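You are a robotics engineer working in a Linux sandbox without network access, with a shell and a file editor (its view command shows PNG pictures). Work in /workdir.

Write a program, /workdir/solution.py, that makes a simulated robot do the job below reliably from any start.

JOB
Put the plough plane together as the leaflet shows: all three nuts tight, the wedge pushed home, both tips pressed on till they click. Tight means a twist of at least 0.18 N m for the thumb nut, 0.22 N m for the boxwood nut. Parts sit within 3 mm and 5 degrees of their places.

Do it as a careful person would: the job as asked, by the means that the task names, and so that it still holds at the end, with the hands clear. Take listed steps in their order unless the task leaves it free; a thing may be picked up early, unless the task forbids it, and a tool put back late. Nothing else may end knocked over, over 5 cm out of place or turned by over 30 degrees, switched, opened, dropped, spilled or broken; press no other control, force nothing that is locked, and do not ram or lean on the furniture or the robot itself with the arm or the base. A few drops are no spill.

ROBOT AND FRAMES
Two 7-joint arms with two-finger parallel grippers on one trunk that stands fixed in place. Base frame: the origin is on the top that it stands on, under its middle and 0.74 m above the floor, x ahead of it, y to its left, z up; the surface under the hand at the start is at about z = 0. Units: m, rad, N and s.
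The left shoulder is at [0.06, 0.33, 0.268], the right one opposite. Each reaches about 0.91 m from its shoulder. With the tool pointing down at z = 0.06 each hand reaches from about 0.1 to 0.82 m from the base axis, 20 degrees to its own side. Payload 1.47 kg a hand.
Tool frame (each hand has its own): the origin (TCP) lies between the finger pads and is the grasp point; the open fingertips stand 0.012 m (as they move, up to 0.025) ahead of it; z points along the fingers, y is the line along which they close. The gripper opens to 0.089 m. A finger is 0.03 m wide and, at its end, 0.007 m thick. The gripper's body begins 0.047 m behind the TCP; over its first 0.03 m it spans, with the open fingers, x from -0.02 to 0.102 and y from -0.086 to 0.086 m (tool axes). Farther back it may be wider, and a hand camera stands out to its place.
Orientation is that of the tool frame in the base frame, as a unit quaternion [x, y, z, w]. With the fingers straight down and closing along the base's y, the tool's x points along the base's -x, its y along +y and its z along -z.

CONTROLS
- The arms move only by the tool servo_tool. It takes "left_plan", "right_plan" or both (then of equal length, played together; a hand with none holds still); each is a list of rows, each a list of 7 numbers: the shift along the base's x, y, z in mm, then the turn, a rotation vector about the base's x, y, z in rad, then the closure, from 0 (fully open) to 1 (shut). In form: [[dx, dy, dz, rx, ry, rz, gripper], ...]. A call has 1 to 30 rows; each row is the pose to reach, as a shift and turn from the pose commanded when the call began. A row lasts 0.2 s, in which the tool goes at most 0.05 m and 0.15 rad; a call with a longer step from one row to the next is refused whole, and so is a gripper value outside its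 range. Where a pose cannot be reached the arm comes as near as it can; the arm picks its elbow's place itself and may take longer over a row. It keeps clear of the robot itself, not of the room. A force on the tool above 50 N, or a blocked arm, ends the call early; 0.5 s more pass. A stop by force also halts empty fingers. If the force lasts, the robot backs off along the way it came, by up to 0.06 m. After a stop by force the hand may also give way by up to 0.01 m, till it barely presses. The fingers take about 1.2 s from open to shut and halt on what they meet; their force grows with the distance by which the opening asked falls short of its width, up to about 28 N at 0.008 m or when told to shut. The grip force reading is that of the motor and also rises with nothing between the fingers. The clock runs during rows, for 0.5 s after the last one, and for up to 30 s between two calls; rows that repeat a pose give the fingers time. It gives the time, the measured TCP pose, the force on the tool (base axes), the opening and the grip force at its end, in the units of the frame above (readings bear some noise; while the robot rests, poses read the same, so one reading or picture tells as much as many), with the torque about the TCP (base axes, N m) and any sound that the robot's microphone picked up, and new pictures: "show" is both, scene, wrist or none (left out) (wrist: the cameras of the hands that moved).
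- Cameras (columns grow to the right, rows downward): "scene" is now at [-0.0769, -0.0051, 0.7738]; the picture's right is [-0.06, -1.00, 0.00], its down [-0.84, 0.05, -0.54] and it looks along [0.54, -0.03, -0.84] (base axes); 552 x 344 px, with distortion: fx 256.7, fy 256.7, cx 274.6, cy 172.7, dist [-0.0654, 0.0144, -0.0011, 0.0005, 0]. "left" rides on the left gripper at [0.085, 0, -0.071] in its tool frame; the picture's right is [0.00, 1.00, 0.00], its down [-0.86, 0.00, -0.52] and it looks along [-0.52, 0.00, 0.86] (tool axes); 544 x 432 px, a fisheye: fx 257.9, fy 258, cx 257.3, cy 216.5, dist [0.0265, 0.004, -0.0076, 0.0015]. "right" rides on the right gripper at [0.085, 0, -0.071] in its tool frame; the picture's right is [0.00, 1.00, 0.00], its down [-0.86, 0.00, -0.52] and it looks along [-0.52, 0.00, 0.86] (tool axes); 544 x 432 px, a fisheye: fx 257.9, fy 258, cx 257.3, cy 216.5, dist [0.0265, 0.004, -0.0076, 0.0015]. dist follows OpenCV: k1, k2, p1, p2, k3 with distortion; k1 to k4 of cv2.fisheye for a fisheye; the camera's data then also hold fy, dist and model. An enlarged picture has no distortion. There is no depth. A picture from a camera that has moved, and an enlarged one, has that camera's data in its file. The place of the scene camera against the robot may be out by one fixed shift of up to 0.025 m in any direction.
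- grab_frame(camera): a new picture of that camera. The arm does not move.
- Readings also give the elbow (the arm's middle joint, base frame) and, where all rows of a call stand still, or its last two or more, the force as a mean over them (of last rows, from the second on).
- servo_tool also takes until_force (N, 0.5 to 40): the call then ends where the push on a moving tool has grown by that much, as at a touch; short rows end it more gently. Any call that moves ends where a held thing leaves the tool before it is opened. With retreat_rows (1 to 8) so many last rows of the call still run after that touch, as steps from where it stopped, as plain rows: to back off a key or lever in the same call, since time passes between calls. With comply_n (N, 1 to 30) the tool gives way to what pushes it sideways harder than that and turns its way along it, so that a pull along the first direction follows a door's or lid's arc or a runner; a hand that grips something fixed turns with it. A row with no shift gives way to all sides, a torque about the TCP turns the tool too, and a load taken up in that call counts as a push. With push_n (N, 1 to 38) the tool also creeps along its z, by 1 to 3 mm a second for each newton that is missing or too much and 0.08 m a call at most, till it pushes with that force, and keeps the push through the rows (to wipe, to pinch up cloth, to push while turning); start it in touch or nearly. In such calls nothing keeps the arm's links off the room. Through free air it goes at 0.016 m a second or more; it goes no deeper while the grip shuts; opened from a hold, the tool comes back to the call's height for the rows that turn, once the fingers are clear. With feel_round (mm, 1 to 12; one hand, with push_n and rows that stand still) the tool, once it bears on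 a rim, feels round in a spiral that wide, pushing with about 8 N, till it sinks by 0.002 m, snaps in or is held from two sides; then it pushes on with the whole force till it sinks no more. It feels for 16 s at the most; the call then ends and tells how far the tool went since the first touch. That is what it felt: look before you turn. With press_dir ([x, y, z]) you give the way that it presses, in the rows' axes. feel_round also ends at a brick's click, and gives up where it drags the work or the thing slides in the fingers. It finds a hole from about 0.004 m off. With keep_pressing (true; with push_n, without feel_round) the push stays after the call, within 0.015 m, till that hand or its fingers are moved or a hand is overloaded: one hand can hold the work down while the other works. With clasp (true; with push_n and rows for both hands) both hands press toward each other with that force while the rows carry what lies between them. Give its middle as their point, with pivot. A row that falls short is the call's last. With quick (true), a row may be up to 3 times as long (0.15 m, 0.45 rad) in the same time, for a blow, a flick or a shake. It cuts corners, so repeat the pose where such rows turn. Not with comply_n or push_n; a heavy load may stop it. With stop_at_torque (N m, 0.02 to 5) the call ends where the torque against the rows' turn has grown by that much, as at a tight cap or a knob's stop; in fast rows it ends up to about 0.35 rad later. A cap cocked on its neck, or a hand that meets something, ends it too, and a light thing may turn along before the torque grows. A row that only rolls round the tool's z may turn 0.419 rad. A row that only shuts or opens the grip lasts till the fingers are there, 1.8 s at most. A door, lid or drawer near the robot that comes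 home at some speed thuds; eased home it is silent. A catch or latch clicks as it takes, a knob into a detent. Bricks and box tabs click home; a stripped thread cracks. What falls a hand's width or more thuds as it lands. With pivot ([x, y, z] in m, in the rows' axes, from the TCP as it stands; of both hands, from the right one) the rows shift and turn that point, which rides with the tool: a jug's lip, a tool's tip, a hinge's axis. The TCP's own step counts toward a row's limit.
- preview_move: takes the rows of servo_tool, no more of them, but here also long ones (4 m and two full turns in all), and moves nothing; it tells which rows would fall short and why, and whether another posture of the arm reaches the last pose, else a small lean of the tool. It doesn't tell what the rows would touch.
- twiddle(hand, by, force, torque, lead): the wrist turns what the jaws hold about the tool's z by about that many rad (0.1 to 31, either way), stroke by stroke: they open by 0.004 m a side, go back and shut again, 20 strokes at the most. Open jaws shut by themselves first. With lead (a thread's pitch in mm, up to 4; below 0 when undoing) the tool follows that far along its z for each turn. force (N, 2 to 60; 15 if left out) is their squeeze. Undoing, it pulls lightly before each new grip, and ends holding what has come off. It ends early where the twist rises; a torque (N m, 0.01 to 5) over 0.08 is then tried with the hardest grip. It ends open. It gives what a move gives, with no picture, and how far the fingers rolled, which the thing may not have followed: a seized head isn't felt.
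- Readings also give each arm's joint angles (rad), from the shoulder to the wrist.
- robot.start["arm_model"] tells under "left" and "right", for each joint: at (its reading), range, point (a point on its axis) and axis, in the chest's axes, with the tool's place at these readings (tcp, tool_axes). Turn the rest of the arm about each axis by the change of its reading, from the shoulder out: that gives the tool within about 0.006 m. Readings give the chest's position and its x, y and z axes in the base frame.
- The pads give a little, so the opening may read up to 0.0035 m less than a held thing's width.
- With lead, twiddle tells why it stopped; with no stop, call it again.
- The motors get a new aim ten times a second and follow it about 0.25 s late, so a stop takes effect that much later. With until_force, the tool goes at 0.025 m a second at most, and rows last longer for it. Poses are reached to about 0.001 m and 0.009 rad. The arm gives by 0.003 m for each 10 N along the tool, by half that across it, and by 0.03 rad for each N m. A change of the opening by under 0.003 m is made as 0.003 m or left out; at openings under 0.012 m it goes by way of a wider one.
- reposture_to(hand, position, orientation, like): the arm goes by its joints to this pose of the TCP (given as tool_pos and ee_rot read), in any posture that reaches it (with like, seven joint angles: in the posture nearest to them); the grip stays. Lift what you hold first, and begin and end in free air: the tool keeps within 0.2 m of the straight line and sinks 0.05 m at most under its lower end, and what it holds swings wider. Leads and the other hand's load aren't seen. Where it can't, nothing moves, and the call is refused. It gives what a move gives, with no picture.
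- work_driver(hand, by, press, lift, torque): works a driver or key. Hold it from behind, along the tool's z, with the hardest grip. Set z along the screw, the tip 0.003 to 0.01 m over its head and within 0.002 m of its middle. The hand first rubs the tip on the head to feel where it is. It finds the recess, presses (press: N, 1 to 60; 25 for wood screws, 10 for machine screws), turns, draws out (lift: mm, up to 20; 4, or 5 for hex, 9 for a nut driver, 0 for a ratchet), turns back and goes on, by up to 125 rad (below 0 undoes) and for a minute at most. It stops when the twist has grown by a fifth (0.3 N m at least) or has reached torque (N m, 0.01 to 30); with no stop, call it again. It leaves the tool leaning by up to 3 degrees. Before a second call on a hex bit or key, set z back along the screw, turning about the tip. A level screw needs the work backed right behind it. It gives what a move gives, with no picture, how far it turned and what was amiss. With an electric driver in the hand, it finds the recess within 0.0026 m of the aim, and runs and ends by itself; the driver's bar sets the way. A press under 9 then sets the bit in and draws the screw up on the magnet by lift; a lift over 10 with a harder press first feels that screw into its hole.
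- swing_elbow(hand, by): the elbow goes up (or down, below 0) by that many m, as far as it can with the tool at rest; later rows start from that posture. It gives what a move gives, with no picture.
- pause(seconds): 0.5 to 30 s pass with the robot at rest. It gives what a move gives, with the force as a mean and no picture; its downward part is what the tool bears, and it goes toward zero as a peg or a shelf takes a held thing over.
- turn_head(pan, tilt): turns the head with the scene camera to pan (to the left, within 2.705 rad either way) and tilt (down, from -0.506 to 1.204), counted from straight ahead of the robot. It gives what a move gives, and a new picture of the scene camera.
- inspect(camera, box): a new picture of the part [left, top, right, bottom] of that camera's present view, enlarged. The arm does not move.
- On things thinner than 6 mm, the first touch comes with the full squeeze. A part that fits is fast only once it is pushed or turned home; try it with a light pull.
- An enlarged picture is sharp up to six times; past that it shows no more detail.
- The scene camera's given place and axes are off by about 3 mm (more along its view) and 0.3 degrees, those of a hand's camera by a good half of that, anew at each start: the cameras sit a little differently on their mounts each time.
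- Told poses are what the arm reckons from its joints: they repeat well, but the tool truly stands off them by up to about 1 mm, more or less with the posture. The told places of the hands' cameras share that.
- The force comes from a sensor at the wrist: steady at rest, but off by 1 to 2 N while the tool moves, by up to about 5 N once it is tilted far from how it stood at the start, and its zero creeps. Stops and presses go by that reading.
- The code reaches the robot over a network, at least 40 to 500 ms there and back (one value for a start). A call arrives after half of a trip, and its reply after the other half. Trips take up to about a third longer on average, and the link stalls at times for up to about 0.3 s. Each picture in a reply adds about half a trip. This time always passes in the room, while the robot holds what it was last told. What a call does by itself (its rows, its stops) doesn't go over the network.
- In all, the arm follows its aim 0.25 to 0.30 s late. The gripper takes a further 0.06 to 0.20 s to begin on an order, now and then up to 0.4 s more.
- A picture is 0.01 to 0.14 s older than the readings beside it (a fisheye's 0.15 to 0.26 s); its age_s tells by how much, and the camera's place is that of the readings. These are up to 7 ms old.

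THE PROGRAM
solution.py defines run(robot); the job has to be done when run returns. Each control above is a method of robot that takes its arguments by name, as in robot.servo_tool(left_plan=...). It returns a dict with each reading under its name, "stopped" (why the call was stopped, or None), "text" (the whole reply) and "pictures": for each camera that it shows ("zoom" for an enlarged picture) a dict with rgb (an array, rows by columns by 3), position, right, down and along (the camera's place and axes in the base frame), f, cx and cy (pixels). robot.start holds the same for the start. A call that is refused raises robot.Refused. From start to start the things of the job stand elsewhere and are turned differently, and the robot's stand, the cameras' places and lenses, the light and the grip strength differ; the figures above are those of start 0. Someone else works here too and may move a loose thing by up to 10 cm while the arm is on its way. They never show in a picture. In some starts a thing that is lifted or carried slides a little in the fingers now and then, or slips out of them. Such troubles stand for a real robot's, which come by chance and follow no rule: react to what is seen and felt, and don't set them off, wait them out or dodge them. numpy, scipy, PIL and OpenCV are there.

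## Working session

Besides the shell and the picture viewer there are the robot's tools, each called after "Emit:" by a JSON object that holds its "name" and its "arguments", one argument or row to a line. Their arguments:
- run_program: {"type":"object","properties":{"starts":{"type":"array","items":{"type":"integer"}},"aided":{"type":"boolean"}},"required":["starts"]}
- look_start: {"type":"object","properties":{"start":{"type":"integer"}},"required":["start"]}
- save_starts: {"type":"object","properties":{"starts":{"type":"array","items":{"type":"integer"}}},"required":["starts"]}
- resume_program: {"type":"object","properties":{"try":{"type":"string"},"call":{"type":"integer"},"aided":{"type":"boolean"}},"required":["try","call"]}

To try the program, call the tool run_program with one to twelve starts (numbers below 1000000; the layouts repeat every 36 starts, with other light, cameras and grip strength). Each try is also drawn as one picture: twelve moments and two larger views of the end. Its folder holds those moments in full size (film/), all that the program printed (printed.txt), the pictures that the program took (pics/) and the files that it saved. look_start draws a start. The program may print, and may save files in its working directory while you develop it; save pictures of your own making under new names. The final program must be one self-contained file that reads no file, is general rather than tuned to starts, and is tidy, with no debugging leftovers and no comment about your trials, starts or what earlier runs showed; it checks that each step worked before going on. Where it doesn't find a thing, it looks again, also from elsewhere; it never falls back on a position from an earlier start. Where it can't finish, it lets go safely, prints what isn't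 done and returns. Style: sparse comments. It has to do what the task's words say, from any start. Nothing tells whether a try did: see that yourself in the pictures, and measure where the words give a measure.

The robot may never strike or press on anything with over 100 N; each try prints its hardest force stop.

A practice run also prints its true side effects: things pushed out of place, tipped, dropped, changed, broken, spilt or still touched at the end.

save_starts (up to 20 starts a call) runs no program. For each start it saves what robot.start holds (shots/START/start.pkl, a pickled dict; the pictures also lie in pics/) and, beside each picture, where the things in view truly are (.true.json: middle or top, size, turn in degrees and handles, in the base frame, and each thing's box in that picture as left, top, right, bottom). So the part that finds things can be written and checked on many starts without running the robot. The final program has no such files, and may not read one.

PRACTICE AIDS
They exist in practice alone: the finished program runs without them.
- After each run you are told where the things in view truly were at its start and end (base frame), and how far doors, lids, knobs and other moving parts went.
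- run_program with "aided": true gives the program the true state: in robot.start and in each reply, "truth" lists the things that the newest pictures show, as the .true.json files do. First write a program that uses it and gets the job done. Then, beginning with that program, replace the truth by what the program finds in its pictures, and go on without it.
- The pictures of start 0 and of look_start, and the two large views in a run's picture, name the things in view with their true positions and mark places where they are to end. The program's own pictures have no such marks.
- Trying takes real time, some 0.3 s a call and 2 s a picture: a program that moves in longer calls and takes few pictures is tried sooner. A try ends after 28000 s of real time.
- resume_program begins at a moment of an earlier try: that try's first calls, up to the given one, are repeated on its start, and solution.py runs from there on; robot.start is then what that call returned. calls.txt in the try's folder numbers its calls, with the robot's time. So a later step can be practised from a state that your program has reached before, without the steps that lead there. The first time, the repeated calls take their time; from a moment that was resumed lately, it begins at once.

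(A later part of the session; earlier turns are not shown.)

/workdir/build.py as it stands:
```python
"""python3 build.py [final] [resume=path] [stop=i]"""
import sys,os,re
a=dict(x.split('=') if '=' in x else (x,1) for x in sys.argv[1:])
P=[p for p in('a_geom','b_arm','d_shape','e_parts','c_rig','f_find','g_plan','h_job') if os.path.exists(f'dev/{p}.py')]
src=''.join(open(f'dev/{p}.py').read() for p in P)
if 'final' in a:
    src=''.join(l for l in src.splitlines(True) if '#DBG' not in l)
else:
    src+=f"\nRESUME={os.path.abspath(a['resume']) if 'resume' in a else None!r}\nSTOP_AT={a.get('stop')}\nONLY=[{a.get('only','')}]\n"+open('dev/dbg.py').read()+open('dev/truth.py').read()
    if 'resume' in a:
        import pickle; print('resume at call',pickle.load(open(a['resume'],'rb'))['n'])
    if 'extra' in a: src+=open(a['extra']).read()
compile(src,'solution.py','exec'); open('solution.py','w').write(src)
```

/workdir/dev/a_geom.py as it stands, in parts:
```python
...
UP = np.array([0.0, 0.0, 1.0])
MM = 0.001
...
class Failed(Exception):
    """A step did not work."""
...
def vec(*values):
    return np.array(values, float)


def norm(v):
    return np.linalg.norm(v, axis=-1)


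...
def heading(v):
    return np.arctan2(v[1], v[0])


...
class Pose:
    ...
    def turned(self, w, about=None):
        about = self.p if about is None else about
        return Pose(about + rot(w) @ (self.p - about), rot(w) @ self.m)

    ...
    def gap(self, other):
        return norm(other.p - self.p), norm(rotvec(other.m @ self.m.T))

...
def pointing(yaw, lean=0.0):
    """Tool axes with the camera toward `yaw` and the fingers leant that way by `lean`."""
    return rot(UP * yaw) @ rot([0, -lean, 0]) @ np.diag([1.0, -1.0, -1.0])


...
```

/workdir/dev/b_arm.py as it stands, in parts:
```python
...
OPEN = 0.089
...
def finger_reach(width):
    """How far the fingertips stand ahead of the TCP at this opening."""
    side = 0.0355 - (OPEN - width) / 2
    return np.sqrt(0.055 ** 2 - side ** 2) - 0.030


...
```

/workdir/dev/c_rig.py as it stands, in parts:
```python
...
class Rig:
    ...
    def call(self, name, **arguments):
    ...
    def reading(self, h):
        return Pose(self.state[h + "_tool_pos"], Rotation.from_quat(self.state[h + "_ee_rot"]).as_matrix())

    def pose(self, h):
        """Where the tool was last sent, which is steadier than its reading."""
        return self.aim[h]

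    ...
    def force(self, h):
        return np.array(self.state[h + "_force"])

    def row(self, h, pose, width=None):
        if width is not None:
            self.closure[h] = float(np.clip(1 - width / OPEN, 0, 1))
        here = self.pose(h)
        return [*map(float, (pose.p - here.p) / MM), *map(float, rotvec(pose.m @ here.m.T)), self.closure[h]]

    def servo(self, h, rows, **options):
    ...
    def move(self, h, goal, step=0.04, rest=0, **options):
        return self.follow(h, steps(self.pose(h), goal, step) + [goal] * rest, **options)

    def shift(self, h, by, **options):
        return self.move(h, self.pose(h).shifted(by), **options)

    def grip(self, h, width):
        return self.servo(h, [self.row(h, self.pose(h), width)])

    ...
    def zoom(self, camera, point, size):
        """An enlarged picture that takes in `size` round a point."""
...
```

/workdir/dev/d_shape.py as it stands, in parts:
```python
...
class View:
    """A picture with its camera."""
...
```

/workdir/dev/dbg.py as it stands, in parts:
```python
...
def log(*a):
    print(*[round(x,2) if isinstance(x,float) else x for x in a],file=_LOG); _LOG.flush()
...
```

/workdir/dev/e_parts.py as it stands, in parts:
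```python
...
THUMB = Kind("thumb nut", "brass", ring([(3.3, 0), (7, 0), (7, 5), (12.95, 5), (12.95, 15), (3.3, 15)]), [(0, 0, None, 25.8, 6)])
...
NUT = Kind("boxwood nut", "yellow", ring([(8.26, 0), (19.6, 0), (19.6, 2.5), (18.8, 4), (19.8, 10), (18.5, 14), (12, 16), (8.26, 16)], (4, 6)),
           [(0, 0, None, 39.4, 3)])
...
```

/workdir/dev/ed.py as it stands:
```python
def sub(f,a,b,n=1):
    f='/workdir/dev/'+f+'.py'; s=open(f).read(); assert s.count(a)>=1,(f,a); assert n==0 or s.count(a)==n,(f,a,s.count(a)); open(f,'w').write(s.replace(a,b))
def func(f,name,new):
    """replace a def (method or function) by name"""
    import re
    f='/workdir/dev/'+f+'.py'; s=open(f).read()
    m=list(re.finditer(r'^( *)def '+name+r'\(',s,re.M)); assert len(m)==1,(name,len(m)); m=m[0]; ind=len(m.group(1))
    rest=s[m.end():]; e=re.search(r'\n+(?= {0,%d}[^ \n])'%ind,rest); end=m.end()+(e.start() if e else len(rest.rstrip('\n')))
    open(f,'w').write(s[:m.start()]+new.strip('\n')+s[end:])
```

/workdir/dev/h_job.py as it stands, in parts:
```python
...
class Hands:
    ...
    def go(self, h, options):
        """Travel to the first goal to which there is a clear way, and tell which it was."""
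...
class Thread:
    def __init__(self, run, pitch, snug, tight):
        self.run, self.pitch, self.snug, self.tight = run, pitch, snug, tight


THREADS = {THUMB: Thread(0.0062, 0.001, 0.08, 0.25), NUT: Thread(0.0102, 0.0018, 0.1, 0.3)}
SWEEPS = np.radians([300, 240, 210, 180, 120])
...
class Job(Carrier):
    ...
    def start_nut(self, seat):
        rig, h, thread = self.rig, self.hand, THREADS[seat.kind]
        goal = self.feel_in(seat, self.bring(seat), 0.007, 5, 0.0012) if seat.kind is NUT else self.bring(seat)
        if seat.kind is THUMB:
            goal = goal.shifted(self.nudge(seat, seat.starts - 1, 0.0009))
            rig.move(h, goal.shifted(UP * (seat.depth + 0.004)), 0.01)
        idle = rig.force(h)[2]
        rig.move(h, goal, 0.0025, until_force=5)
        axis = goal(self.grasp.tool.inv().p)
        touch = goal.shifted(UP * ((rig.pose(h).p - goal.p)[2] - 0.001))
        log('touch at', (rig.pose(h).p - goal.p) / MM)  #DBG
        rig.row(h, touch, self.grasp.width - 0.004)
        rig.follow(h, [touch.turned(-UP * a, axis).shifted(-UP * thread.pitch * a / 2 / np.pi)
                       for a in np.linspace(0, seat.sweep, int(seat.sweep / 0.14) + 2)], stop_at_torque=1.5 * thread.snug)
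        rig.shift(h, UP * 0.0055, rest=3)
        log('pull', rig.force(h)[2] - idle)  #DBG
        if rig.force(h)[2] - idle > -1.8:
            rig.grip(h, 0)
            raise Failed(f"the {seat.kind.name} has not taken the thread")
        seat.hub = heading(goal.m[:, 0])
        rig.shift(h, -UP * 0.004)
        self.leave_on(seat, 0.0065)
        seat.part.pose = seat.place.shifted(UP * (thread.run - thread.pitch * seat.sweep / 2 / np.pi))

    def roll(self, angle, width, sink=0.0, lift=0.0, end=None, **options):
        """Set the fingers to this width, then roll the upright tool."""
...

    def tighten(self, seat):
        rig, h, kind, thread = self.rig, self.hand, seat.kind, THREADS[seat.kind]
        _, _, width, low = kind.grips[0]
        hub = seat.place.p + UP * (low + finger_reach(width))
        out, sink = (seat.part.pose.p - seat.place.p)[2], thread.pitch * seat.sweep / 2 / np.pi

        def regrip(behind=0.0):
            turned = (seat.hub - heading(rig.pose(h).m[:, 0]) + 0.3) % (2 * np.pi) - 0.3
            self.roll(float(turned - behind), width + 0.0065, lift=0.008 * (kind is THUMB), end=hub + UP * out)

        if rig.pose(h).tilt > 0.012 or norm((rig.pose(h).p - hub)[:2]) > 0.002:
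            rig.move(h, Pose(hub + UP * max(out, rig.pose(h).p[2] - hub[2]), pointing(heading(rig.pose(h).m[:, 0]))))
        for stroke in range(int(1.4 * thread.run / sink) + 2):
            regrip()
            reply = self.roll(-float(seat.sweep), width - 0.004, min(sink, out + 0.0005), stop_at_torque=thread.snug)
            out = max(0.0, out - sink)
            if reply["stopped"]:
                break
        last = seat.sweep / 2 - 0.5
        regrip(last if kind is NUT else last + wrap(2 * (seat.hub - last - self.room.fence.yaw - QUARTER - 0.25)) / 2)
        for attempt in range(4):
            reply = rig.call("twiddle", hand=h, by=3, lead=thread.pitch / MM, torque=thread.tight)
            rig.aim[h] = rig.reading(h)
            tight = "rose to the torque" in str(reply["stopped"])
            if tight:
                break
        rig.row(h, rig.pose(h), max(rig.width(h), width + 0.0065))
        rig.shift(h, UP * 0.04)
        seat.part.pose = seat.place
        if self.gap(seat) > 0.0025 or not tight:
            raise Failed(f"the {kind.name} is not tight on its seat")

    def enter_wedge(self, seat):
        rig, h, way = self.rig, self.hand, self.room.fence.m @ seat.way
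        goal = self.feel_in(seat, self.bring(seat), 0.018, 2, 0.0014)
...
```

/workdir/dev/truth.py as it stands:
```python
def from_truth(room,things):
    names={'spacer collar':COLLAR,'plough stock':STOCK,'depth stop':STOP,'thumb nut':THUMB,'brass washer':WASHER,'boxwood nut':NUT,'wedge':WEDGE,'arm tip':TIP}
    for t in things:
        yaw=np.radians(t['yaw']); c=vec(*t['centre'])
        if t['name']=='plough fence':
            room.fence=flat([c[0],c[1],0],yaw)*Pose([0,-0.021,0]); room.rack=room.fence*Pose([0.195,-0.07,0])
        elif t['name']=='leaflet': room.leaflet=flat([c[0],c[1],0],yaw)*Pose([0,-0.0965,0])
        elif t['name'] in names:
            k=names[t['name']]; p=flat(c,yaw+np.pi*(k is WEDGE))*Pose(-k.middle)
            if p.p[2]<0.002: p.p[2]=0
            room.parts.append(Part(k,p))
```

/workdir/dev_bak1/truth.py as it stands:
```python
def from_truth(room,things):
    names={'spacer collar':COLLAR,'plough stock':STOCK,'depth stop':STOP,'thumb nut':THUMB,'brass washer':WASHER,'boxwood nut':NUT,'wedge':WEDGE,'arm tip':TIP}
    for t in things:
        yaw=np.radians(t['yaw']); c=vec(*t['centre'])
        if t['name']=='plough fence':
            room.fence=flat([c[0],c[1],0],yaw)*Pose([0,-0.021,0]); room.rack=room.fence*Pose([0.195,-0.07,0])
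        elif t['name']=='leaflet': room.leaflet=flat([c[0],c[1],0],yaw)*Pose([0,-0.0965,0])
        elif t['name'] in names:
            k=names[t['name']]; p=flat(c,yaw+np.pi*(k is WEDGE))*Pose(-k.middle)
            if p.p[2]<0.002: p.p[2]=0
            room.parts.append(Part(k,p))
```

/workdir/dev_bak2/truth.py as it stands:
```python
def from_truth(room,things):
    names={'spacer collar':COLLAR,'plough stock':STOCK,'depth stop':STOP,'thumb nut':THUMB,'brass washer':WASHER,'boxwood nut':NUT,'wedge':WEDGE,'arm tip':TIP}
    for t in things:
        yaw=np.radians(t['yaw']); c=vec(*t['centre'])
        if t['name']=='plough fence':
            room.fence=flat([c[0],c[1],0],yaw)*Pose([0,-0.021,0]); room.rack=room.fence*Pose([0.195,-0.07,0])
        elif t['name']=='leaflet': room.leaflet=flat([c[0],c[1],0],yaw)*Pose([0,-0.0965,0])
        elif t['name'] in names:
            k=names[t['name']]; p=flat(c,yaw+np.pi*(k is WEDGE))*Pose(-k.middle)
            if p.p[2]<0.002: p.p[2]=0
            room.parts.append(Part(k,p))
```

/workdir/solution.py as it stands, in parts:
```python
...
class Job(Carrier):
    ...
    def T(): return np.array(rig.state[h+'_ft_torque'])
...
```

```bash
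cd /workdir && cat dev/d_shape.py | grep -v "^$"; sed -n 468,482p dev/h_job.py
```

```text
# ---------------------------------------------------------------- shapes and their fit to pictures
class Shape:
    """Faces that hide what lies behind them and edges that show in a picture; sizes are given in mm."""
    def __init__(self):
        self.faces, self.edges = [], []
    def face(self, *corners):
        c = np.array(corners) * MM
        self.faces += [(c[0], a, b) for a, b in zip(c[1:], c[2:])]
    def edge(self, a, b, n1, n2, sharp=True):
        self.edges.append([np.array(a) * MM, np.array(b) * MM, unit(n1), unit(n2), np.full(3, float(sharp))])
    def prism(self, outline, z0, z1, foot=True):
        """An upright prism on an anticlockwise outline."""
        low, high = (np.c_[outline, np.full(len(outline), float(z))] for z in (z0, z1))
        sides = unit(np.cross(np.roll(low, -1, 0) - low, UP))
        for i in range(len(low)):
            k = (i + 1) % len(low)
            self.face(low[i], low[k], high[k], high[i])
            self.face(high.mean(0), high[i], high[k])
            self.face(low.mean(0), low[k], low[i])
            self.edge(high[i], high[k], sides[i], UP)
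            self.edge(low[i], high[i], sides[i], sides[i - 1], sides[i] @ sides[i - 1] < 0.8)
            if foot:
                self.edge(low[i], low[k], sides[i], -UP)
        return self
    def box(self, x0, x1, y0, y1, z0, z1, foot=True):
        return self.prism([(x0, y0), (x1, y0), (x1, y1), (x0, y1)], z0, z1, foot)
    def lathe(self, profile, x=0.0, y=0.0, faint=(), n=32):
        """A turned part; its profile of (radius, height) runs up the outside and over the top."""
        out = np.array([level(a) for a in np.arange(n) * 2 * np.pi / n])
        mid = unit(out + np.roll(out, -1, 0))
        rings = [out * r * 1.003 + [x, y, z] for r, z in profile]
        normals = [unit(mid * (z1 - z0) - UP * (r1 - r0)) for (r0, z0), (r1, z1) in zip(profile, profile[1:])]
        for j, ring in enumerate(rings):
            for i in range(n):
                k = (i + 1) % n
                if j < len(normals):
                    self.face(ring[i], ring[k], rings[j + 1][k], rings[j + 1][i])
                    if profile[j + 1][1] > profile[j][1] + 0.05:
                        self.edge(ring[i], rings[j + 1][i], normals[j][i], normals[j][i - 1], False)
                if profile[j][0] > 0:
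                    self.edge(ring[i], ring[k], normals[max(j - 1, 0)][i], normals[min(j, len(normals) - 1)][i], j not in faint)
        return self
    def mark(self, points, normal):
        """A closed line on a face."""
        for a, b in zip(points, np.roll(points, -1, 0)):
            self.edge(a, b, normal, normal)
        return self
    def bore(self, x, y, z, radius):
        return self.mark([level(a) * radius * 1.003 + [x, y, z] for a in np.arange(32) * np.pi / 16], UP)
    def done(self):
        self.faces, self.edges = np.array(self.faces), np.array(self.edges)
        return self
    def samples(self, eye, spacing):
        """Points and directions along the edges that can show from `eye`."""
        a, b, n1, n2, sharp = self.edges.transpose(1, 0, 2)
        view = unit(eye - (a + b) / 2)
        f1, f2 = (view * n1).sum(1), (view * n2).sum(1)
        shows = ((f1 * f2 < 0) | ((sharp[:, 0] > 0) & (np.maximum(f1, f2) > 0.1))) & (norm(b - a) > 1e-5)
        counts = np.where(shows, np.maximum(1, np.round(norm(b - a) / spacing)), 0).astype(int)
        index = np.repeat(np.arange(len(a)), counts)
        t = (np.arange(len(index)) - np.repeat(np.cumsum(counts) - counts, counts) + 0.5) / counts[index]
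        self.picked = index, t  #DBG
        return a[index] + t[:, None] * (b - a)[index], unit(b - a)[index]
def hidden(eye, points, faces, slack=0.0004):
    """Which points lie behind one of the triangles."""
    a, b, c = (faces - eye).transpose(1, 0, 2)
    volume = (a * np.cross(b, c)).sum(1)
    keep = np.abs(volume) > 1e-14
    planes = [(np.cross(u, v)[keep] / volume[keep, None]).astype(np.float32) for u, v in ((a, b), (b, c), (c, a))]
    d = points - eye
    d = (d * (1 - slack / norm(d))[:, None]).astype(np.float32)
    u, v, w = (d @ x.T for x in planes)
    return ((u >= 0) & (v >= 0) & (w >= 0) & (u + v + w > 1)).any(1)
class View:
    """A picture with its camera."""
    def __init__(self, picture, blockers=()):
        self.rgb = picture["rgb"]
        axes = Rotation.from_matrix(np.array([picture["right"], picture["down"], picture["along"]]).T).as_matrix()
        self.told = self.pose = Pose(picture["position"], axes)
        self.f = vec(picture["f"], picture.get("fy", picture["f"]))
        self.centre = vec(picture["cx"], picture["cy"])
        self.model, self.dist = picture.get("model"), picture.get("dist")
        self.blockers = list(blockers)
        self.cache = {}
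    def project(self, points):
        v = self.pose.inv()(points)
        n = v[..., :2] / np.maximum(v[..., 2:], 1e-3)
        r = np.maximum(norm(n), 1e-9)[..., None]
        if self.model == "fisheye":
            a = np.arctan(r)
            n = n / r * a * (1 + sum(k * a ** (2 * i + 2) for i, k in enumerate(self.dist)))
        elif self.model:
            r = np.minimum(r, 1.6)
            n = n * (1 + self.dist[0] * r ** 2 + self.dist[1] * r ** 4)
        return n * self.f + self.centre
    def inside(self, uv, border=2):
        height, width = self.rgb.shape[:2]
        ok = ((uv >= border) & (uv <= vec(width, height) - 1 - border)).all(-1)
        return ok & (norm(uv - self.centre) < 265) if self.model == "fisheye" else ok
    def pixel(self, point):
        """The size of a pixel at this point."""
        v = self.pose.inv()(point)
        return (norm(v) if self.model == "fisheye" else v[2]) / self.f[0]
    def gradients(self):
        if "gradients" not in self.cache:
            image = cv2.GaussianBlur(self.rgb.astype(np.float32), (0, 0), 1.1)
            grey = image.mean(2, keepdims=True)
            image = grey + 2.0 * (image - grey)
            scale = 16 * np.sqrt(cv2.GaussianBlur(grey, (0, 0), 6) + 10)[..., None]
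            gx, gy = (cv2.Sobel(image, cv2.CV_32F, dx, 1 - dx, ksize=3) / scale for dx in (1, 0))
            self.cache["gradients"] = gx, gy, max(0.05, 2.5 * np.median(np.sqrt((gx ** 2 + gy ** 2).sum(2))))
        return self.cache["gradients"]
class Outline:
    """A shape's edges in one view, and where the picture has edges across them."""
    def __init__(self, view, shape, pose, reach, others=(), focus=None):
        pixel = view.pixel(pose(shape.edges[:, 0].mean(0)))
        points, along = shape.samples(pose.inv()(view.pose.p), max(0.0008, 4 * pixel))
        points, along = pose(points), along @ pose.m.T
        uv = view.project(points)
        keep = view.inside(uv, 4)
        if focus is not None:
            keep &= focus(pose.inv()(points))
        for thing, place in [(shape, pose), *others, *view.blockers]:
            if keep.any():
                keep[keep] = ~hidden(place.inv()(view.pose.p), place.inv()(points[keep]), thing.faces)
        self.picked = [x[keep] for x in shape.picked]  #DBG
        self.view, self.points, self.uv, self.pixel = view, points[keep], uv[keep], pixel
        tangent = unit(view.project(self.points + 1e-4 * along[keep]) - self.uv)
        self.normal = tangent[:, ::-1] * [1, -1]
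        self.pull = np.stack([((view.project(self.points + 1e-5 * e) - self.uv) * self.normal).sum(1) / 1e-5
                              for e in np.eye(3)], 1)
        self.span = int(np.clip(1.2 * reach / pixel, 5, 150))
        offsets = np.arange(-self.span, self.span + 1)
        self.peak = self.where = np.zeros((0, len(offsets)))
        if not keep.any():
            return
        gx, gy, floor = view.gradients()
        across = alongside = 0
        for side in (-1.5, 0, 1.5):
            at = (self.uv + side * tangent)[:, None] + offsets[:, None] * self.normal[:, None]
            x, y = (cv2.remap(g, at.astype(np.float32), None, cv2.INTER_CUBIC) for g in (gx, gy))
            across = across + x * self.normal[:, :1, None] + y * self.normal[:, 1:, None]
            alongside = alongside + x * tangent[:, :1, None] + y * tangent[:, 1:, None]
        r, stray = norm(across) / 3, norm(alongside) / 3
        before, after = np.roll(r, 1, 1), np.roll(r, -1, 1)
        top = (r > before) & (r >= after) & (r > floor) & (stray < 0.5 * r) & (np.abs(offsets) < self.span)
        self.peak = top * r / (r + 3 * floor)
        self.where = offsets + top * 0.5 * (before - after) / np.minimum(before - 2 * r + after, -1e-6)
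    def jacobian(self, about):
        return np.c_[self.pull, np.cross(self.points - about, self.pull)]
    def scores(self, shifts, tolerance):
        """Edge evidence for each row of shifts (pixels along the normals)."""
        soft = ndimage.maximum_filter1d(self.peak, 2 * int(tolerance / 2) + 1, 1)
        soft = ndimage.gaussian_filter1d(soft, max(0.6, tolerance / 2), 1)
        index = np.clip(np.rint(shifts).astype(int) + self.span, 0, 2 * self.span)
        return soft[np.arange(len(soft)), index].sum(1)
    def match(self, shift, sigma):
        """The likely offset of each edge point, and the trust in it."""
        w = self.peak * np.exp(-0.5 * ((self.where - shift[:, None]) / sigma) ** 2)
        total = w.sum(1)
        return (w * self.where).sum(1) / np.maximum(total, 1e-9), total / (total + 0.15)
    def support(self):
        return ((self.peak > 0) & (np.abs(self.where) < max(1.3, 0.00025 / self.pixel))).any(1)
def settle(outlines, jacobians, prior, start, widest):
    """Least squares on the edges, with a window that narrows; `prior` is the spread of each unknown."""
    x = np.array(start, float)
    for share in (1, 0.7, 0.5, 0.35, 0.25, 0.15, 0, 0):
        a, b = np.diag(1 / np.array(prior) ** 2), np.zeros(len(x))
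        for o, jac in zip(outlines, jacobians):
            sigma = max(1.2, 0.00015 / o.pixel, share * widest / o.pixel)
            target, trust = o.match(jac @ x, sigma)
            weighted = jac.T * trust * 0.3 / max(1.0, 0.00015 / o.pixel) ** 2
            a, b = a + weighted @ jac, b + weighted @ target
        x = np.linalg.solve(a, b)
    return x, np.linalg.inv(a)
def best_of(fits):
    return max(fits, key=lambda pair: pair[1], default=(None, 0.0))
def fit(views, shape, pose, reach=0.004, spin=0.0, rise=0.0, rock=0.0, others=(), focus=None, axes=None):
    """The pose at which the shape's edges lie on the pictures' edges, and the share of them that do.
    The search covers `reach` sideways and `spin` in yaw; `rise` and `rock` are the spreads of height and tilt.
    """
    axes = np.eye(3) if axes is None else axes
    basis = np.kron(np.eye(2), axes)
    prior = np.maximum(vec(reach, reach, rise, *np.broadcast_to(rock, 2), spin), 1e-6)
    for stage in range(3):
        outlines = [Outline(v, shape, pose, 0.002, others, focus) for v in views]
        points = np.vstack([o.points for o in outlines])
        if len(points) < 12:
            return pose, 0.0
        about = points.mean(0) if spin else pose.p
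        lever = np.sqrt((norm(points - about) ** 2).mean())
        start, cell = np.zeros(6), max(reach / 10, spin * lever / 10)
        if stage == 0:
            outlines = [Outline(v, shape, pose, 1.4 * reach + 1.5 * spin * lever, others, focus) for v in views]
        outlines = [o for o in outlines if len(o.points)]
        jacobians = [o.jacobian(about) @ basis for o in outlines]
        if stage == 0:
            side = np.linspace(-reach, reach, 2 * int(round(reach / cell)) + 1)
            turns = np.linspace(-spin, spin, 2 * int(round(spin * lever / cell)) + 1)
            tries = np.insert(grid(side, side, turns), [2, 2, 2], 0, 1)
            start = tries[np.argmax(sum(o.scores(tries @ j.T, cell / o.pixel) for o, j in zip(outlines, jacobians)))]
        x, _ = settle(outlines, jacobians, prior, start, (1.5 * cell, 0.0005, 0.0003)[stage])
        x = basis @ x
        pose = pose.turned(x[3:], about).shifted(x[:3])
    support = np.concatenate([Outline(v, shape, pose, 0.001, others, focus).support() for v in views])
    return pose, support.mean() if len(support) >= 12 else 0.0
                rig.travel(h, Pose(spot, pointing(facing + turn)), legs=legs)
                rig.grip(h, 0.04)
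            pose, support = self.sight(seat)
            if support > 0.42:
                part.pose = pose
                return (pose.p - seat.place.p) @ (self.room.fence.m @ seat.way)
        seat.part = None
        self.lose(part, "is not on its seat")

    def sight(self, seat):
        """The part's pose on its way in, by a picture from where the hand is, and the support for it."""
        rig, kind, part = self.rig, seat.kind, seat.part
        way = self.room.fence.m @ seat.way
        view = rig.zoom(self.hand, seat.place(kind.middle) + way * 0.012, min(0.26, 2 * kind.radius + 0.06))
        if kind is not TIP:
```

```bash
cd /workdir && for s in 117 125 116 118 137 143; do echo == $s; grep -B7 "^pull" runs/031_start$s/log.txt | grep "^pull\|^touch\|^feel\|stop_at" | sed 's/ r[0-9]* servo//; s/; the commanded.*//' | cut -c1-200; done
```

```text
== 117
touch at [0.00 0.00 5.27]
  #95 t217.0 left_plan=21 stop_at_torque=0.12 p[0.5002,-0.0302,0.1192] F[-2.0,1.4,3.3] T[0.09,0.13,0.03] w0.0255 g12.6
  #96 t219.6 left_plan=10 stop_at_torque=0.12 p[0.5006,-0.0306,0.1189] F[0.4,0.1,0.4] T[0.03,0.05,-0.01] w0.0255 g12.2
pull -3.4
feel 0 in by 7.0
touch at [ 0.00  0.00 12.60]
  #157 t372.2 left_plan=21 stop_at_torque=0.15000000000000002 p[0.5593,-0.0329,0.1207] F[3.6,-3.1,0.3] T[-0.11,0.04,0.04] w0.04 g14.6
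  #158 t376.6 left_plan=18 stop_at_torque=0.15000000000000002 p[0.5597,-0.0338,0.1198] F[-3.0,0.4,5.0] T[0.04,0.14,0.04] w0.04 g15.0
pull -4.6
feel 0 in by 7.0
touch at [ 0.00  0.00 20.50]
  #190 t478.2 left_plan=21 stop_at_torque=0.15000000000000002 p[0.44,-0.0341,0.1282] F[0.5,-0.3,-0.1] T[0.03,0.08,0.02] w0.04 g15.2
  #191 t482.5 left_plan=18 stop_at_torque=0.15000000000000002 p[0.4409,-0.0355,0.1272] F[-0.4,1.2,0.1] T[0.05,-0.01,0.01] w0.04 g14.6
pull -0.1
feel 0 in by 7.0
touch at [ 0.00  0.00 12.03]
  #201 t506.0 left_plan=21 stop_at_torque=0.15000000000000002 p[0.4397,-0.0341,0.1205] F[0.7,-2.4,3.7] T[0.02,0.06,0.03] w0.04 g14.9
  #202 t510.2 left_plan=18 stop_at_torque=0.15000000000000002 p[0.4398,-0.0342,0.1194] F[-1.5,0.4,4.3] T[0.12,0.08,0.04] w0.04 g15.2
pull -4.9
== 125
touch at [0.00 0.00 6.21]
  #111 t255.3 left_plan=21 stop_at_torque=0.12 p[0.4998,0.0324,0.1194] F[0.6,-2.4,1.9] T[-0.09,-0.05,0.03] w0.026 g12.0
  #112 t257.9 left_plan=10 stop_at_torque=0.12 p[0.5004,0.0326,0.1191] F[0.5,-0.3,0.6] T[-0.05,-0.01,0.01] w0.0255 g12.1
pull -3.4
feel 0 in by 7.0
touch at [ 0.00  0.00 11.66]
  #186 t443.8 right_plan=21 stop_at_torque=0.15000000000000002 p[0.4392,0.0343,0.1205] F[1.1,1.9,2.4] T[0.1,-0.09,0.03] w0.04 g14.5
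  #187 t448.0 right_plan=18 stop_at_torque=0.15000000000000002 p[0.4398,0.0352,0.1199] F[-0.2,-1.0,3.7] T[0.02,-0.08,0.05] w0.04 g14.6
pull -5.8
feel 0 in by 7.0
touch at [ 0.00  0.00 21.06]
  #219 t546.6 right_plan=21 stop_at_torque=0.15000000000000002 p[0.5597,0.0351,0.1288] F[-0.3,-0.5,-0.1] T[0.07,-0.04,0.01] w0.0393 g11.8
  #220 t550.8 right_plan=18 stop_at_torque=0.15000000000000002 p[0.5605,0.0366,0.1277] F[-1.8,-2.8,0.0] T[-0.03,-0.03,0.02] w0.0393 g11.6
pull -1.0
feel 0 in by 7.0
touch at [ 0.00  0.00 11.66]
  #230 t574.9 right_plan=21 stop_at_torque=0.15000000000000002 p[0.5594,0.0342,0.1207] F[2.2,0.4,2.7] T[0.07,-0.15,0.04] w0.0393 g11.6
  #231 t579.2 right_plan=18 stop_at_torque=0.15000000000000002 p[0.5602,0.0352,0.1198] F[0.3,-2.4,3.2] T[-0.03,-0.08,0.07] w0.0393 g11.8
pull -5.9
== 116
touch at [0.00 0.00 6.97]
  #100 t248.8 left_plan=21 stop_at_torque=0.12 p[0.5006,0.0313,0.1194] F[-0.4,-0.1,3.2] T[0.08,0.07,0.02] w0.0256 g12.1
  #101 t251.6 left_plan=10 stop_at_torque=0.12 p[0.5002,0.0314,0.119] F[0.3,-0.4,0.2] T[0.06,0.01,-0.01] w0.0256 g11.9
pull -3.6
feel 0 in by 7.0
touch at [ 0.00  0.00 19.56]
  #163 t420.8 right_plan=21 stop_at_torque=0.15000000000000002 p[0.4397,0.0329,0.1279] F[0.5,1.0,-0.3] T[0.07,-0.06,0.02] w0.0393 g12.4
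  #164 t425.2 right_plan=18 stop_at_torque=0.15000000000000002 p[0.4404,0.0351,0.127] F[0.0,-0.4,-0.4] T[0.05,-0.05,0.01] w0.0393 g12.1
pull 0.0
feel 0 in by 7.0
touch at [ 0.00  0.00 11.85]
  #174 t450.0 right_plan=21 stop_at_torque=0.15000000000000002 p[0.44,0.0328,0.121] F[-1.7,2.1,2.5] T[0.07,0.01,0.05] w0.0393 g12.4
  #175 t454.3 right_plan=18 stop_at_torque=0.15000000000000002 p[0.4414,0.0345,0.1201] F[-2.1,1.1,2.8] T[0.05,-0.05,0.04] w0.0393 g11.7
pull -5.0
feel 0 in by 7.0
touch at [ 0.00  0.00 11.47]
  #208 t561.6 left_plan=21 stop_at_torque=0.15000000000000002 p[0.5591,0.0361,0.1206] F[2.9,-2.4,0.6] T[0.06,0.02,0.04] w0.0397 g12.3
  #209 t565.9 left_plan=18 stop_at_torque=0.15000000000000002 p[0.5585,0.0365,0.1195] F[-2.4,-0.9,1.4] T[0.07,0.11,0.04] w0.0397 g12.1
pull -6.1
== 118
touch at [0.00 0.00 6.22]
  #102 t234.1 left_plan=21 stop_at_torque=0.12 p[0.5007,-0.0308,0.1191] F[-0.1,1.6,3.1] T[-0.08,0.05,0.03] w0.026 g11.9
  #103 t236.8 left_plan=10 stop_at_torque=0.12 p[0.5003,-0.0309,0.1191] F[-0.3,1.0,2.9] T[-0.03,0.03,0.03] w0.026 g12.3
pull -3.6
feel 0 in by 7.0
touch at [-0.00  0.00 10.91]
  #164 t392.5 left_plan=21 stop_at_torque=0.15000000000000002 p[0.5601,-0.0349,0.1208] F[-0.2,1.1,3.6] T[-0.08,0.03,0.04] w0.04 g11.9
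  #165 t396.7 left_plan=18 stop_at_torque=0.15000000000000002 p[0.5605,-0.0353,0.1199] F[-0.3,0.9,2.7] T[-0.04,-0.01,0.03] w0.04 g12.1
pull -5.9
feel 0 in by 7.0
touch at [-0.00  0.00 11.85]
  #206 t521.2 left_plan=21 stop_at_torque=0.15000000000000002 p[0.4392,-0.0347,0.1205] F[3.1,-0.9,0.9] T[-0.14,-0.09,0.04] w0.0393 g11.6
  #207 t525.4 left_plan=18 stop_at_torque=0.15000000000000002 p[0.4404,-0.0355,0.1197] F[-1.3,0.2,3.9] T[-0.11,0.06,0.04] w0.0393 g12.4
pull -5.8
== 137
touch at [0.00 0.00 5.27]
  #105 t251.9 left_plan=21 stop_at_torque=0.12 p[0.5013,-0.0291,0.1193] F[-0.3,-0.4,0.3] T[-0.03,0.03,0.01] w0.0255 g12.1
  #106 t254.5 left_plan=10 stop_at_torque=0.12 p[0.5015,-0.0289,0.119] F[0.0,0.3,-0.1] T[-0.03,-0.01,0.02] w0.0255 g11.8
pull -3.4
feel 0 in by 7.0
touch at [-0.00 -0.00 10.72]
  #179 t424.5 left_plan=21 stop_at_torque=0.15000000000000002 p[0.5603,-0.0332,0.1203] F[-2.3,-1.4,2.5] T[-0.04,-0.03,0.02] w0.0396 g12.3
  #180 t428.7 left_plan=18 stop_at_torque=0.15000000000000002 p[0.5607,-0.033,0.1194] F[0.2,-2.3,-1.0] T[-0.04,-0.03,0.04] w0.0392 g12.0
pull -6.0
feel 0 in by 7.0
touch at [-0.00 -0.00 12.41]
  #221 t546.5 left_plan=21 stop_at_torque=0.15000000000000002 p[0.4387,-0.0325,0.1202] F[5.4,-2.2,-0.1] T[-0.14,-0.06,-0.01] w0.0392 g12.3
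  #222 t550.6 left_plan=18 stop_at_torque=0.15000000000000002 p[0.4414,-0.0345,0.1192] F[0.6,0.3,0.1] T[-0.05,0.03,-0.02] w0.0392 g12.0
pull -8.2
== 143
touch at [0.00 0.00 5.27]
  #109 t245.1 left_plan=21 stop_at_torque=0.12 p[0.4995,0.0318,0.1196] F[0.3,-1.3,2.9] T[-0.03,-0.01,0.02] w0.0259 g12.5
  #110 t247.8 left_plan=10 stop_at_torque=0.12 p[0.4994,0.0319,0.1191] F[0.5,-2.3,2.6] T[-0.03,0.04,0.02] w0.0259 g11.8
pull -3.3
feel 0 in by 7.0
touch at [ 0.00  0.00 11.28]
  #186 t436.9 left_plan=21 stop_at_torque=0.15000000000000002 p[0.4387,0.0375,0.1201] F[0.4,-2.3,3.0] T[-0.02,0.07,0.03] w0.0392 g14.5
  #187 t441.2 left_plan=18 stop_at_torque=0.15000000000000002 p[0.4412,0.0354,0.1195] F[2.5,-4.0,2.1] T[-0.14,0.01,0.04] w0.0392 g13.8
pull -4.5
feel 0 in by 7.0
touch at [ 0.00  0.00 11.09]
  #219 t545.9 left_plan=21 stop_at_torque=0.15000000000000002 p[0.5587,0.0364,0.1209] F[3.3,-2.1,1.9] T[0.01,0.03,0.04] w0.04 g14.8
  #220 t550.2 left_plan=18 stop_at_torque=0.15000000000000002 p[0.5598,0.0358,0.1199] F[1.2,-2.0,2.2] T[-0.01,0.07,0.04] w0.04 g14.8
pull -3.4
```

```bash
cd /workdir && cp -r dev dev_bak3 && cat dev/ed.py && cat > /tmp/e1.py <<'E'
exec(open('/workdir/dev/ed.py').read())
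sub('h_job','''    def __init__(self, run, pitch, snug, tight):
        self.run, self.pitch, self.snug, self.tight = run, pitch, snug, tight
''','''    """How far a nut runs, its pitch, and the twists at which it is snug, just tight enough and well tight."""

    def __init__(self, run, pitch, snug, least, tight):
        self.run, self.pitch, self.snug, self.least, self.tight = run, pitch, snug, least, tight
''')
sub('h_job','Thread(0.0062, 0.001, 0.08, 0.25), NUT: Thread(0.0102, 0.0018, 0.1, 0.3)','Thread(0.0062, 0.001, 0.08, 0.19, 0.25), NUT: Thread(0.0102, 0.0018, 0.1, 0.24, 0.3)')
sub('h_job','''        rig.move(h, goal, 0.0025, until_force=5)
        axis =''','''        for force in (5, 7, 10):
            rig.move(h, goal, 0.0025, until_force=force)
            if (rig.pose(h).p - goal.p)[2] < thread.run + 0.0035:
                break
        axis =''')
func('h_job','roll','''    def roll(self, angle, width, pace=0.41, sink=0.0, lift=0.0, end=None, **options):
        """Set the fingers to this width, then roll the upright tool; tells whether the twist stopped it."""
        rig, h = self.rig, self.hand
        rows, n = [rig.row(h, rig.pose(h), width)], int(abs(angle) / pace) + 1
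        rows += [[0, 0, (lift - sink * i / n) / MM, 0, 0, angle * i / n, rig.closure[h]] for i in range(0 if lift else 1, n + 1)]
        if end is not None:
            rows.append([*map(float, (end - rig.pose(h).p) / MM), 0, 0, angle, rig.closure[h]])
        return "torque grew" in str(rig.servo(h, rows, **options)["stopped"])
''')
func('h_job','tighten','''    def tighten(self, seat):
        """Run the nut down with quick light strokes, then pull it up with slow ones in the hardest grip."""
        rig, h, kind, thread = self.rig, self.hand, seat.kind, THREADS[seat.kind]
        _, _, width, low = kind.grips[0]
        hub, loose = seat.place.p + UP * (low + finger_reach(width)), width + 0.0065
        out, sink = (seat.part.pose.p - seat.place.p)[2], thread.pitch * seat.sweep / 2 / np.pi
        if norm(rig.pose(h).p - hub - UP * out) > 0.008:
            above = Pose(hub + UP * (out + 0.035), pointing(seat.hub))
            self.go(h, [(above, [above.turned(-UP * a) for a in np.linspace(0, seat.sweep, 4)])])
            rig.grip(h, loose)
        if rig.pose(h).tilt > 0.012 or norm(rig.pose(h).p - hub - UP * out) > 0.003:
            rig.move(h, Pose(hub + UP * out, pointing(heading(rig.pose(h).m[:, 0]))), 0.01)

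        def stroke(angle, grip, pace, sink, twist):
            back = (seat.hub - heading(rig.pose(h).m[:, 0]) + 0.3) % (2 * np.pi) - 0.3
            self.roll(float(back), loose, lift=0.008 * (kind is THUMB), end=hub + UP * max(0.0, out))
            idle = rig.force(h)
            stopped = self.roll(-float(angle), grip, pace, sink, stop_at_torque=twist)
            hub[:2] += np.clip(0.0003 * (rig.force(h) - idle)[:2], -0.001, 0.001)
            return stopped

        for twist in (thread.tight, thread.tight, thread.least, thread.least, thread.least):
            while not stroke(seat.sweep, width - 0.004, 0.41, np.clip(out + 0.0005, 0, sink), thread.snug) and out > -0.003:
                out -= sink
            out -= sink / 2
            tight = stroke(1.2, 0, 0.07, 0, twist)
            if tight:
                break
        rig.grip(h, loose)
        rig.shift(h, UP * 0.04)
        seat.part.pose = seat.place
        if self.gap(seat) > 0.0025 or not tight:
            raise Failed(f"the {kind.name} is not tight on its seat")
''')
E
python3 /tmp/e1.py && grep -n "checkpoint" runs/031_start132/log.txt && python3 build.py resume=runs/031_start132/ck4.pkl stop=8
```

```text
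def sub(f,a,b,n=1):
    f='/workdir/dev/'+f+'.py'; s=open(f).read(); assert s.count(a)>=1,(f,a); assert n==0 or s.count(a)==n,(f,a,s.count(a)); open(f,'w').write(s.replace(a,b))
def func(f,name,new):
    """replace a def (method or function) by name"""
    import re
    f='/workdir/dev/'+f+'.py'; s=open(f).read()
    m=list(re.finditer(r'^( *)def '+name+r'\(',s,re.M)); assert len(m)==1,(name,len(m)); m=m[0]; ind=len(m.group(1))
    rest=s[m.end():]; e=re.search(r'\n+(?= {0,%d}[^ \n])'%ind,rest); end=m.end()+(e.start() if e else len(rest.rstrip('\n')))
    open(f,'w').write(s[:m.start()]+new.strip('\n')+s[end:])
8:checkpoint 0 after call 14
31:checkpoint 1 after call 30
51:checkpoint 2 after call 42
75:checkpoint 3 after call 59
98:checkpoint 4 after call 74
resume at call 74
```

Emit:
{"name": "resume_program", "arguments": {
  "try": "runs/031_start132",
  "call": 74,
  "aided": true
}}

```text
start 132: the program ran to its end; ended at 427 s after 107 calls; force stops 0; side effects: none; picture: runs/036_start132/film.png
truly, at the start (base frame, m): plough stock middle [0.471, 0.409, 0.02], turned 54.0 degrees; wedge middle [0.578, 0.314, 0.006], turned 178.0 degrees; depth stop middle [0.258, 0.247, 0.009], turned -64.0 degrees; spacer collar middle [0.531, 0.162, 0.006], turned -35.0 degrees; brass washer middle [0.191, 0.099, 0.019], turned -135.0 degrees; spacer collar middle [0.526, 0.079, 0.006], turned -61.0 degrees; brass washer middle [0.152, 0.06, 0.019], turned -135.0 degrees; thumb nut middle [0.28, -0.079, 0.008], turned 164.0 degrees; boxwood nut middle [0.034, 0.108, 0.008], turned -121.0 degrees; arm tip middle [0.216, 0.211, 0.009], turned -58.0 degrees; boxwood nut middle [0.312, 0.048, 0.008], turned 71.0 degrees; arm tip middle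 [0.289, 0.195, 0.009], turned -164.0 degrees; plough fence middle [0.393, 0.173, 0.061], turned -135.0 degrees; leaflet middle [0.591, -0.052, 0.133], turned -135.0 degrees
truly, at the end (base frame, m): plough stock middle [0.378, 0.187, 0.07], turned -136.0 degrees; wedge middle [0.578, 0.314, 0.006], turned 178.0 degrees; depth stop middle [0.38, 0.185, 0.086], turned -136.0 degrees; spacer collar middle [0.421, 0.23, 0.044], turned -20.0 degrees; brass washer middle [0.421, 0.229, 0.082], turned -149.0 degrees; spacer collar middle [0.336, 0.145, 0.044], turned -31.0 degrees; brass washer middle [0.335, 0.145, 0.082], turned -136.0 degrees; thumb nut middle [0.376, 0.19, 0.09], turned -95.0 degrees; boxwood nut middle [0.034, 0.108, 0.008], turned -121.0 degrees; arm tip middle [0.216, 0.211, 0.009], turned -58.0 degrees; boxwood nut middle [0.421, 0.229, 0.092], turned -133.0 degrees; arm tip middle [0.289, 0.195, 0.009], turned -164.0 degrees
```

```bash
cd /workdir && grep "stop_at\|^pull\|^touch\|FAILED\|^gap" runs/036_start132/log.txt | sed 's/ r[0-9]* servo//; s/; the commanded.*//; s/(right hand): the//' | cut -c1-200
```

```text
touch at [0.00 0.00 7.91]
  #84 t172.1 right_plan=21 stop_at_torque=0.12 p[0.3734,0.1896,0.119] F[3.1,1.6,-0.3] T[-0.04,0.01,0.03] w0.0258 g10.0
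  #85 t174.7 right_plan=10 stop_at_torque=0.12 p[0.3738,0.1905,0.1188] F[4.0,1.9,-0.4] T[0.03,0.02,0.02] w0.0258 g9.6
pull -2.9
  #90 t185.7 right_plan=12 stop_at_torque=0.08 p[0.3742,0.1887,0.1182] F[3.6,1.2,0.0] T[-0.03,-0.06,0.02] w0.0255 g10.0
  #92 t193.4 right_plan=12 stop_at_torque=0.08 p[0.3739,0.19,0.1169] F[3.0,1.5,0.0] T[-0.08,-0.03,0.02] w0.0258 g10.4
  #94 t201.4 right_plan=12 stop_at_torque=0.08 p[0.3744,0.1901,0.1161] F[0.5,0.3,0.3] T[0.0,0.05,-0.02] w0.0255 g8.8
  #96 t209.5 right_plan=12 stop_at_torque=0.08 p[0.3747,0.1899,0.1153] F[0.0,-1.5,0.2] T[-0.07,0.01,0.03] w0.0258 g10.5
  #98 t216.7 right_plan=12 stop_at_torque=0.08 p[0.3744,0.1894,0.1144] F[-0.2,-0.3,0.3] T[-0.08,0.03,0.03] w0.0258 g10.5
  #100 t224.1 right_plan=12 stop_at_torque=0.08 p[0.3746,0.1899,0.1143] F[0.5,1.6,-0.1] T[0.0,0.05,-0.01] w0.0255 g10.7
  #102 t231.9 right_plan=12 stop_at_torque=0.08 p[0.3743,0.1897,0.1132] F[0.0,-1.6,0.1] T[-0.07,0.02,-0.02] w0.0258 g10.7
  #104 t239.6 right_plan=12 stop_at_torque=0.08 p[0.3741,0.1896,0.1127] F[0.7,0.8,-0.3] T[-0.02,0.09,-0.03] w0.0255 g10.7
  #106 t244.9 right_plan=12 stop_at_torque=0.08 p[0.3746,0.1897,0.1126] F[1.2,0.4,-0.1] T[-0.08,-0.01,0.01] w0.0255 g10.7 stopped in row 4  torque grew by the amount asked
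  #108 t253.9 right_plan=19 stop_at_torque=0.25 p[0.3742,0.1899,0.1135] F[3.4,2.2,-0.1] T[0.0,0.0,0.11] w0.0258 g21.6
  #110 t257.6 right_plan=12 stop_at_torque=0.08 p[0.3741,0.19,0.1125] F[0.0,-0.7,0.2] T[-0.09,0.06,0.0] w0.0258 g11.0 stopped in row 4  torque grew by the amount asked
  #112 t266.4 right_plan=19 stop_at_torque=0.25 p[0.3747,0.1899,0.113] F[2.8,1.5,0.0] T[-0.01,-0.01,0.11] w0.0258 g21.2
  #114 t270.1 right_plan=12 stop_at_torque=0.08 p[0.3742,0.1906,0.1124] F[0.1,0.0,-0.2] T[-0.01,0.01,-0.01] w0.0258 g10.4 stopped in row 3  torque grew by the amount asked
  #116 t274.4 right_plan=19 stop_at_torque=0.19 p[0.3749,0.19,0.1125] F[0.4,-0.2,0.3] T[-0.03,0.07,-0.05] w0.0255 g21.6 stopped in row 6  torque grew by the amount asked
gap thumb nut [-0.06 -0.01  0.87] 0.66 [thumb truth-seen [ 0.26  0.04 -0.18] tilt 0] [stock truth-seen [-0.32  0.21  0.86] tilt 0]
gap brass washer [-0.03  0.13  0.33] 0.86 [brass truth-seen [ 1.02  0.14 -0.33] tilt 0] 
gap brass washer [ 0.10 -0.41  0.29] 0.88 [brass truth-seen [ 0.80 -0.66 -0.29] tilt 0] 
touch at [ 0.00 -0.00 10.34]
  #156 t347.4 right_plan=21 stop_at_torque=0.15000000000000002 p[0.4201,0.2298,0.1201] F[-1.4,-2.4,3.2] T[-0.05,0.17,0.03] w0.0395 g11.2
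  #157 t351.6 right_plan=18 stop_at_torque=0.15000000000000002 p[0.4202,0.2289,0.1191] F[0.1,0.5,0.3] T[-0.03,0.07,0.0] w0.0395 g11.7
pull -5.1
  #162 t363.7 right_plan=14 stop_at_torque=0.1 p[0.4204,0.2293,0.118] F[0.2,0.2,0.1] T[-0.03,0.07,0.04] w0.0395 g9.6
  #164 t372.5 right_plan=14 stop_at_torque=0.1 p[0.4204,0.2299,0.1171] F[0.2,0.0,0.3] T[-0.03,0.07,0.02] w0.0399 g10.7
  #166 t380.2 right_plan=14 stop_at_torque=0.1 p[0.4197,0.2292,0.1151] F[-0.6,-2.3,0.2] T[-0.07,0.06,0.04] w0.0395 g10.7
  #168 t388.0 right_plan=14 stop_at_torque=0.1 p[0.4198,0.2291,0.1136] F[0.7,0.0,-0.1] T[0.0,0.08,0.03] w0.0391 g10.8
  #170 t396.6 right_plan=14 stop_at_torque=0.1 p[0.42,0.2302,0.1125] F[2.5,4.6,0.0] T[0.08,-0.02,0.03] w0.0391 g10.6
  #172 t405.6 right_plan=14 stop_at_torque=0.1 p[0.4201,0.2298,0.1107] F[-0.4,-0.4,0.0] T[-0.03,0.04,0.03] w0.0399 g10.8
  #174 t411.3 right_plan=14 stop_at_torque=0.1 p[0.4199,0.23,0.111] F[-0.2,-0.1,0.3] T[-0.04,0.03,-0.07] w0.0399 g11.1 stopped in row 5  torque grew by the amount asked
  #176 t418.0 right_plan=19 stop_at_torque=0.3 p[0.4199,0.2294,0.1109] F[0.5,0.2,0.1] T[-0.03,0.06,-0.17] w0.0391 g21.0 stopped in row 10  torque grew by the amount asked
gap boxwood nut [0.01 0.01 0.56] 0.6 [boxwo truth-seen [ 2.78  0.16 -0.56] tilt 0] 
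```

```bash
cd /workdir && cat > /tmp/x.py <<'E'

def run(robot):
    job=Job(robot); rig=job.rig; h=job.hand='right'
    rig.closure[h]=1-rig.width(h)/OPEN
    for c in ('scene','right','left'): rig.lens[c]=View(rig.call('grab_frame',camera=c)['pictures'][c]); rig.lens_error[c]=np.zeros(3)
    def see(tag):
        rig.zoom(h,rig.pose(h)([0,0,.02]),.08); T={t['name']:t['yaw'] for t in rig.truth}; log('SEE',tag,T.get('thumb nut'),T.get('plough stock'),'hand',np.degrees(heading(rig.reading(h).m[:,0])))
    m0=rig.pose(h).m; C=vec(.3752,.1898,.1135)
    def back(d=(0,0,0),a=0):
        rig.grip(h,0.032); rig.move(h,Pose(C+np.array(d)*MM,m0).turned(UP*a))
    def loosen():
        back(a=-0.6); job.roll(0.5,0,0.1); see('loose')
    def hard(tag,pace,angle=1.6,d=(0,0,0),n=2,**k):
        for i in range(n):
            back(d); job.roll(-angle,0,pace,**k); see(tag)
        loosen()
    see('start')
    hard('slow',0.07)
    hard('medium',0.2)
    hard('fast',0.41,3.0)
    hard('deep medium',0.2,d=(0,0,-3.5))
    hard('shallow medium',0.2,d=(0,0,4))
    hard('off 2 medium',0.2,d=(-2,0,0))
    for i in range(2):
        back(); rig.call('twiddle',hand=h,by=2,torque=0.25,force=60); rig.aim[h]=rig.reading(h); see('twiddle60')
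    loosen()
    for i in range(2):
        back(); rig.call('twiddle',hand=h,by=2,torque=0.25); rig.aim[h]=rig.reading(h); see('twiddle15')
E
python3 build.py extra=/tmp/x.py
```

```text
(no output)
```

Emit:
{"name": "resume_program", "arguments": {
  "try": "runs/031_start132",
  "call": 107,
  "aided": true
}}

```text
start 132: the program ran to its end; ended at 431 s after 97 calls; force stops 0; side effects: pp stop is still touched; picture: runs/037_start132/film.png
truly, at the start (base frame, m): plough stock middle [0.471, 0.409, 0.02], turned 54.0 degrees; wedge middle [0.578, 0.314, 0.006], turned 178.0 degrees; depth stop middle [0.258, 0.247, 0.009], turned -64.0 degrees; spacer collar middle [0.531, 0.162, 0.006], turned -35.0 degrees; brass washer middle [0.191, 0.099, 0.019], turned -135.0 degrees; spacer collar middle [0.526, 0.079, 0.006], turned -61.0 degrees; brass washer middle [0.152, 0.06, 0.019], turned -135.0 degrees; thumb nut middle [0.28, -0.079, 0.008], turned 164.0 degrees; boxwood nut middle [0.034, 0.108, 0.008], turned -121.0 degrees; arm tip middle [0.216, 0.211, 0.009], turned -58.0 degrees; boxwood nut middle [0.312, 0.048, 0.008], turned 71.0 degrees; arm tip middle [0.289, 0.195, 0.009], turned -164.0 degrees; plough fence middle [0.393, 0.173, 0.061], turned -135.0 degrees; leaflet middle [0.591, -0.052, 0.133], turned -135.0 degrees
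truly, at the end (base frame, m): plough stock middle [0.379, 0.187, 0.07], turned -135.0 degrees; wedge middle [0.578, 0.314, 0.006], turned 178.0 degrees; depth stop middle [0.381, 0.185, 0.086], turned -135.0 degrees; brass washer middle [0.191, 0.099, 0.019], turned -135.0 degrees; brass washer middle [0.152, 0.06, 0.019], turned -135.0 degrees; thumb nut middle [0.376, 0.19, 0.09], turned -113.0 degrees; boxwood nut middle [0.034, 0.108, 0.008], turned -121.0 degrees; arm tip middle [0.216, 0.211, 0.009], turned -58.0 degrees; boxwood nut middle [0.312, 0.048, 0.008], turned 71.0 degrees; arm tip middle [0.289, 0.195, 0.009], turned -164.0 degrees; plough fence middle [0.393, 0.172, 0.061], turned -135.0 degrees; leaflet middle [0.591, -0.052, 0.133], turned -135.0 degrees
```

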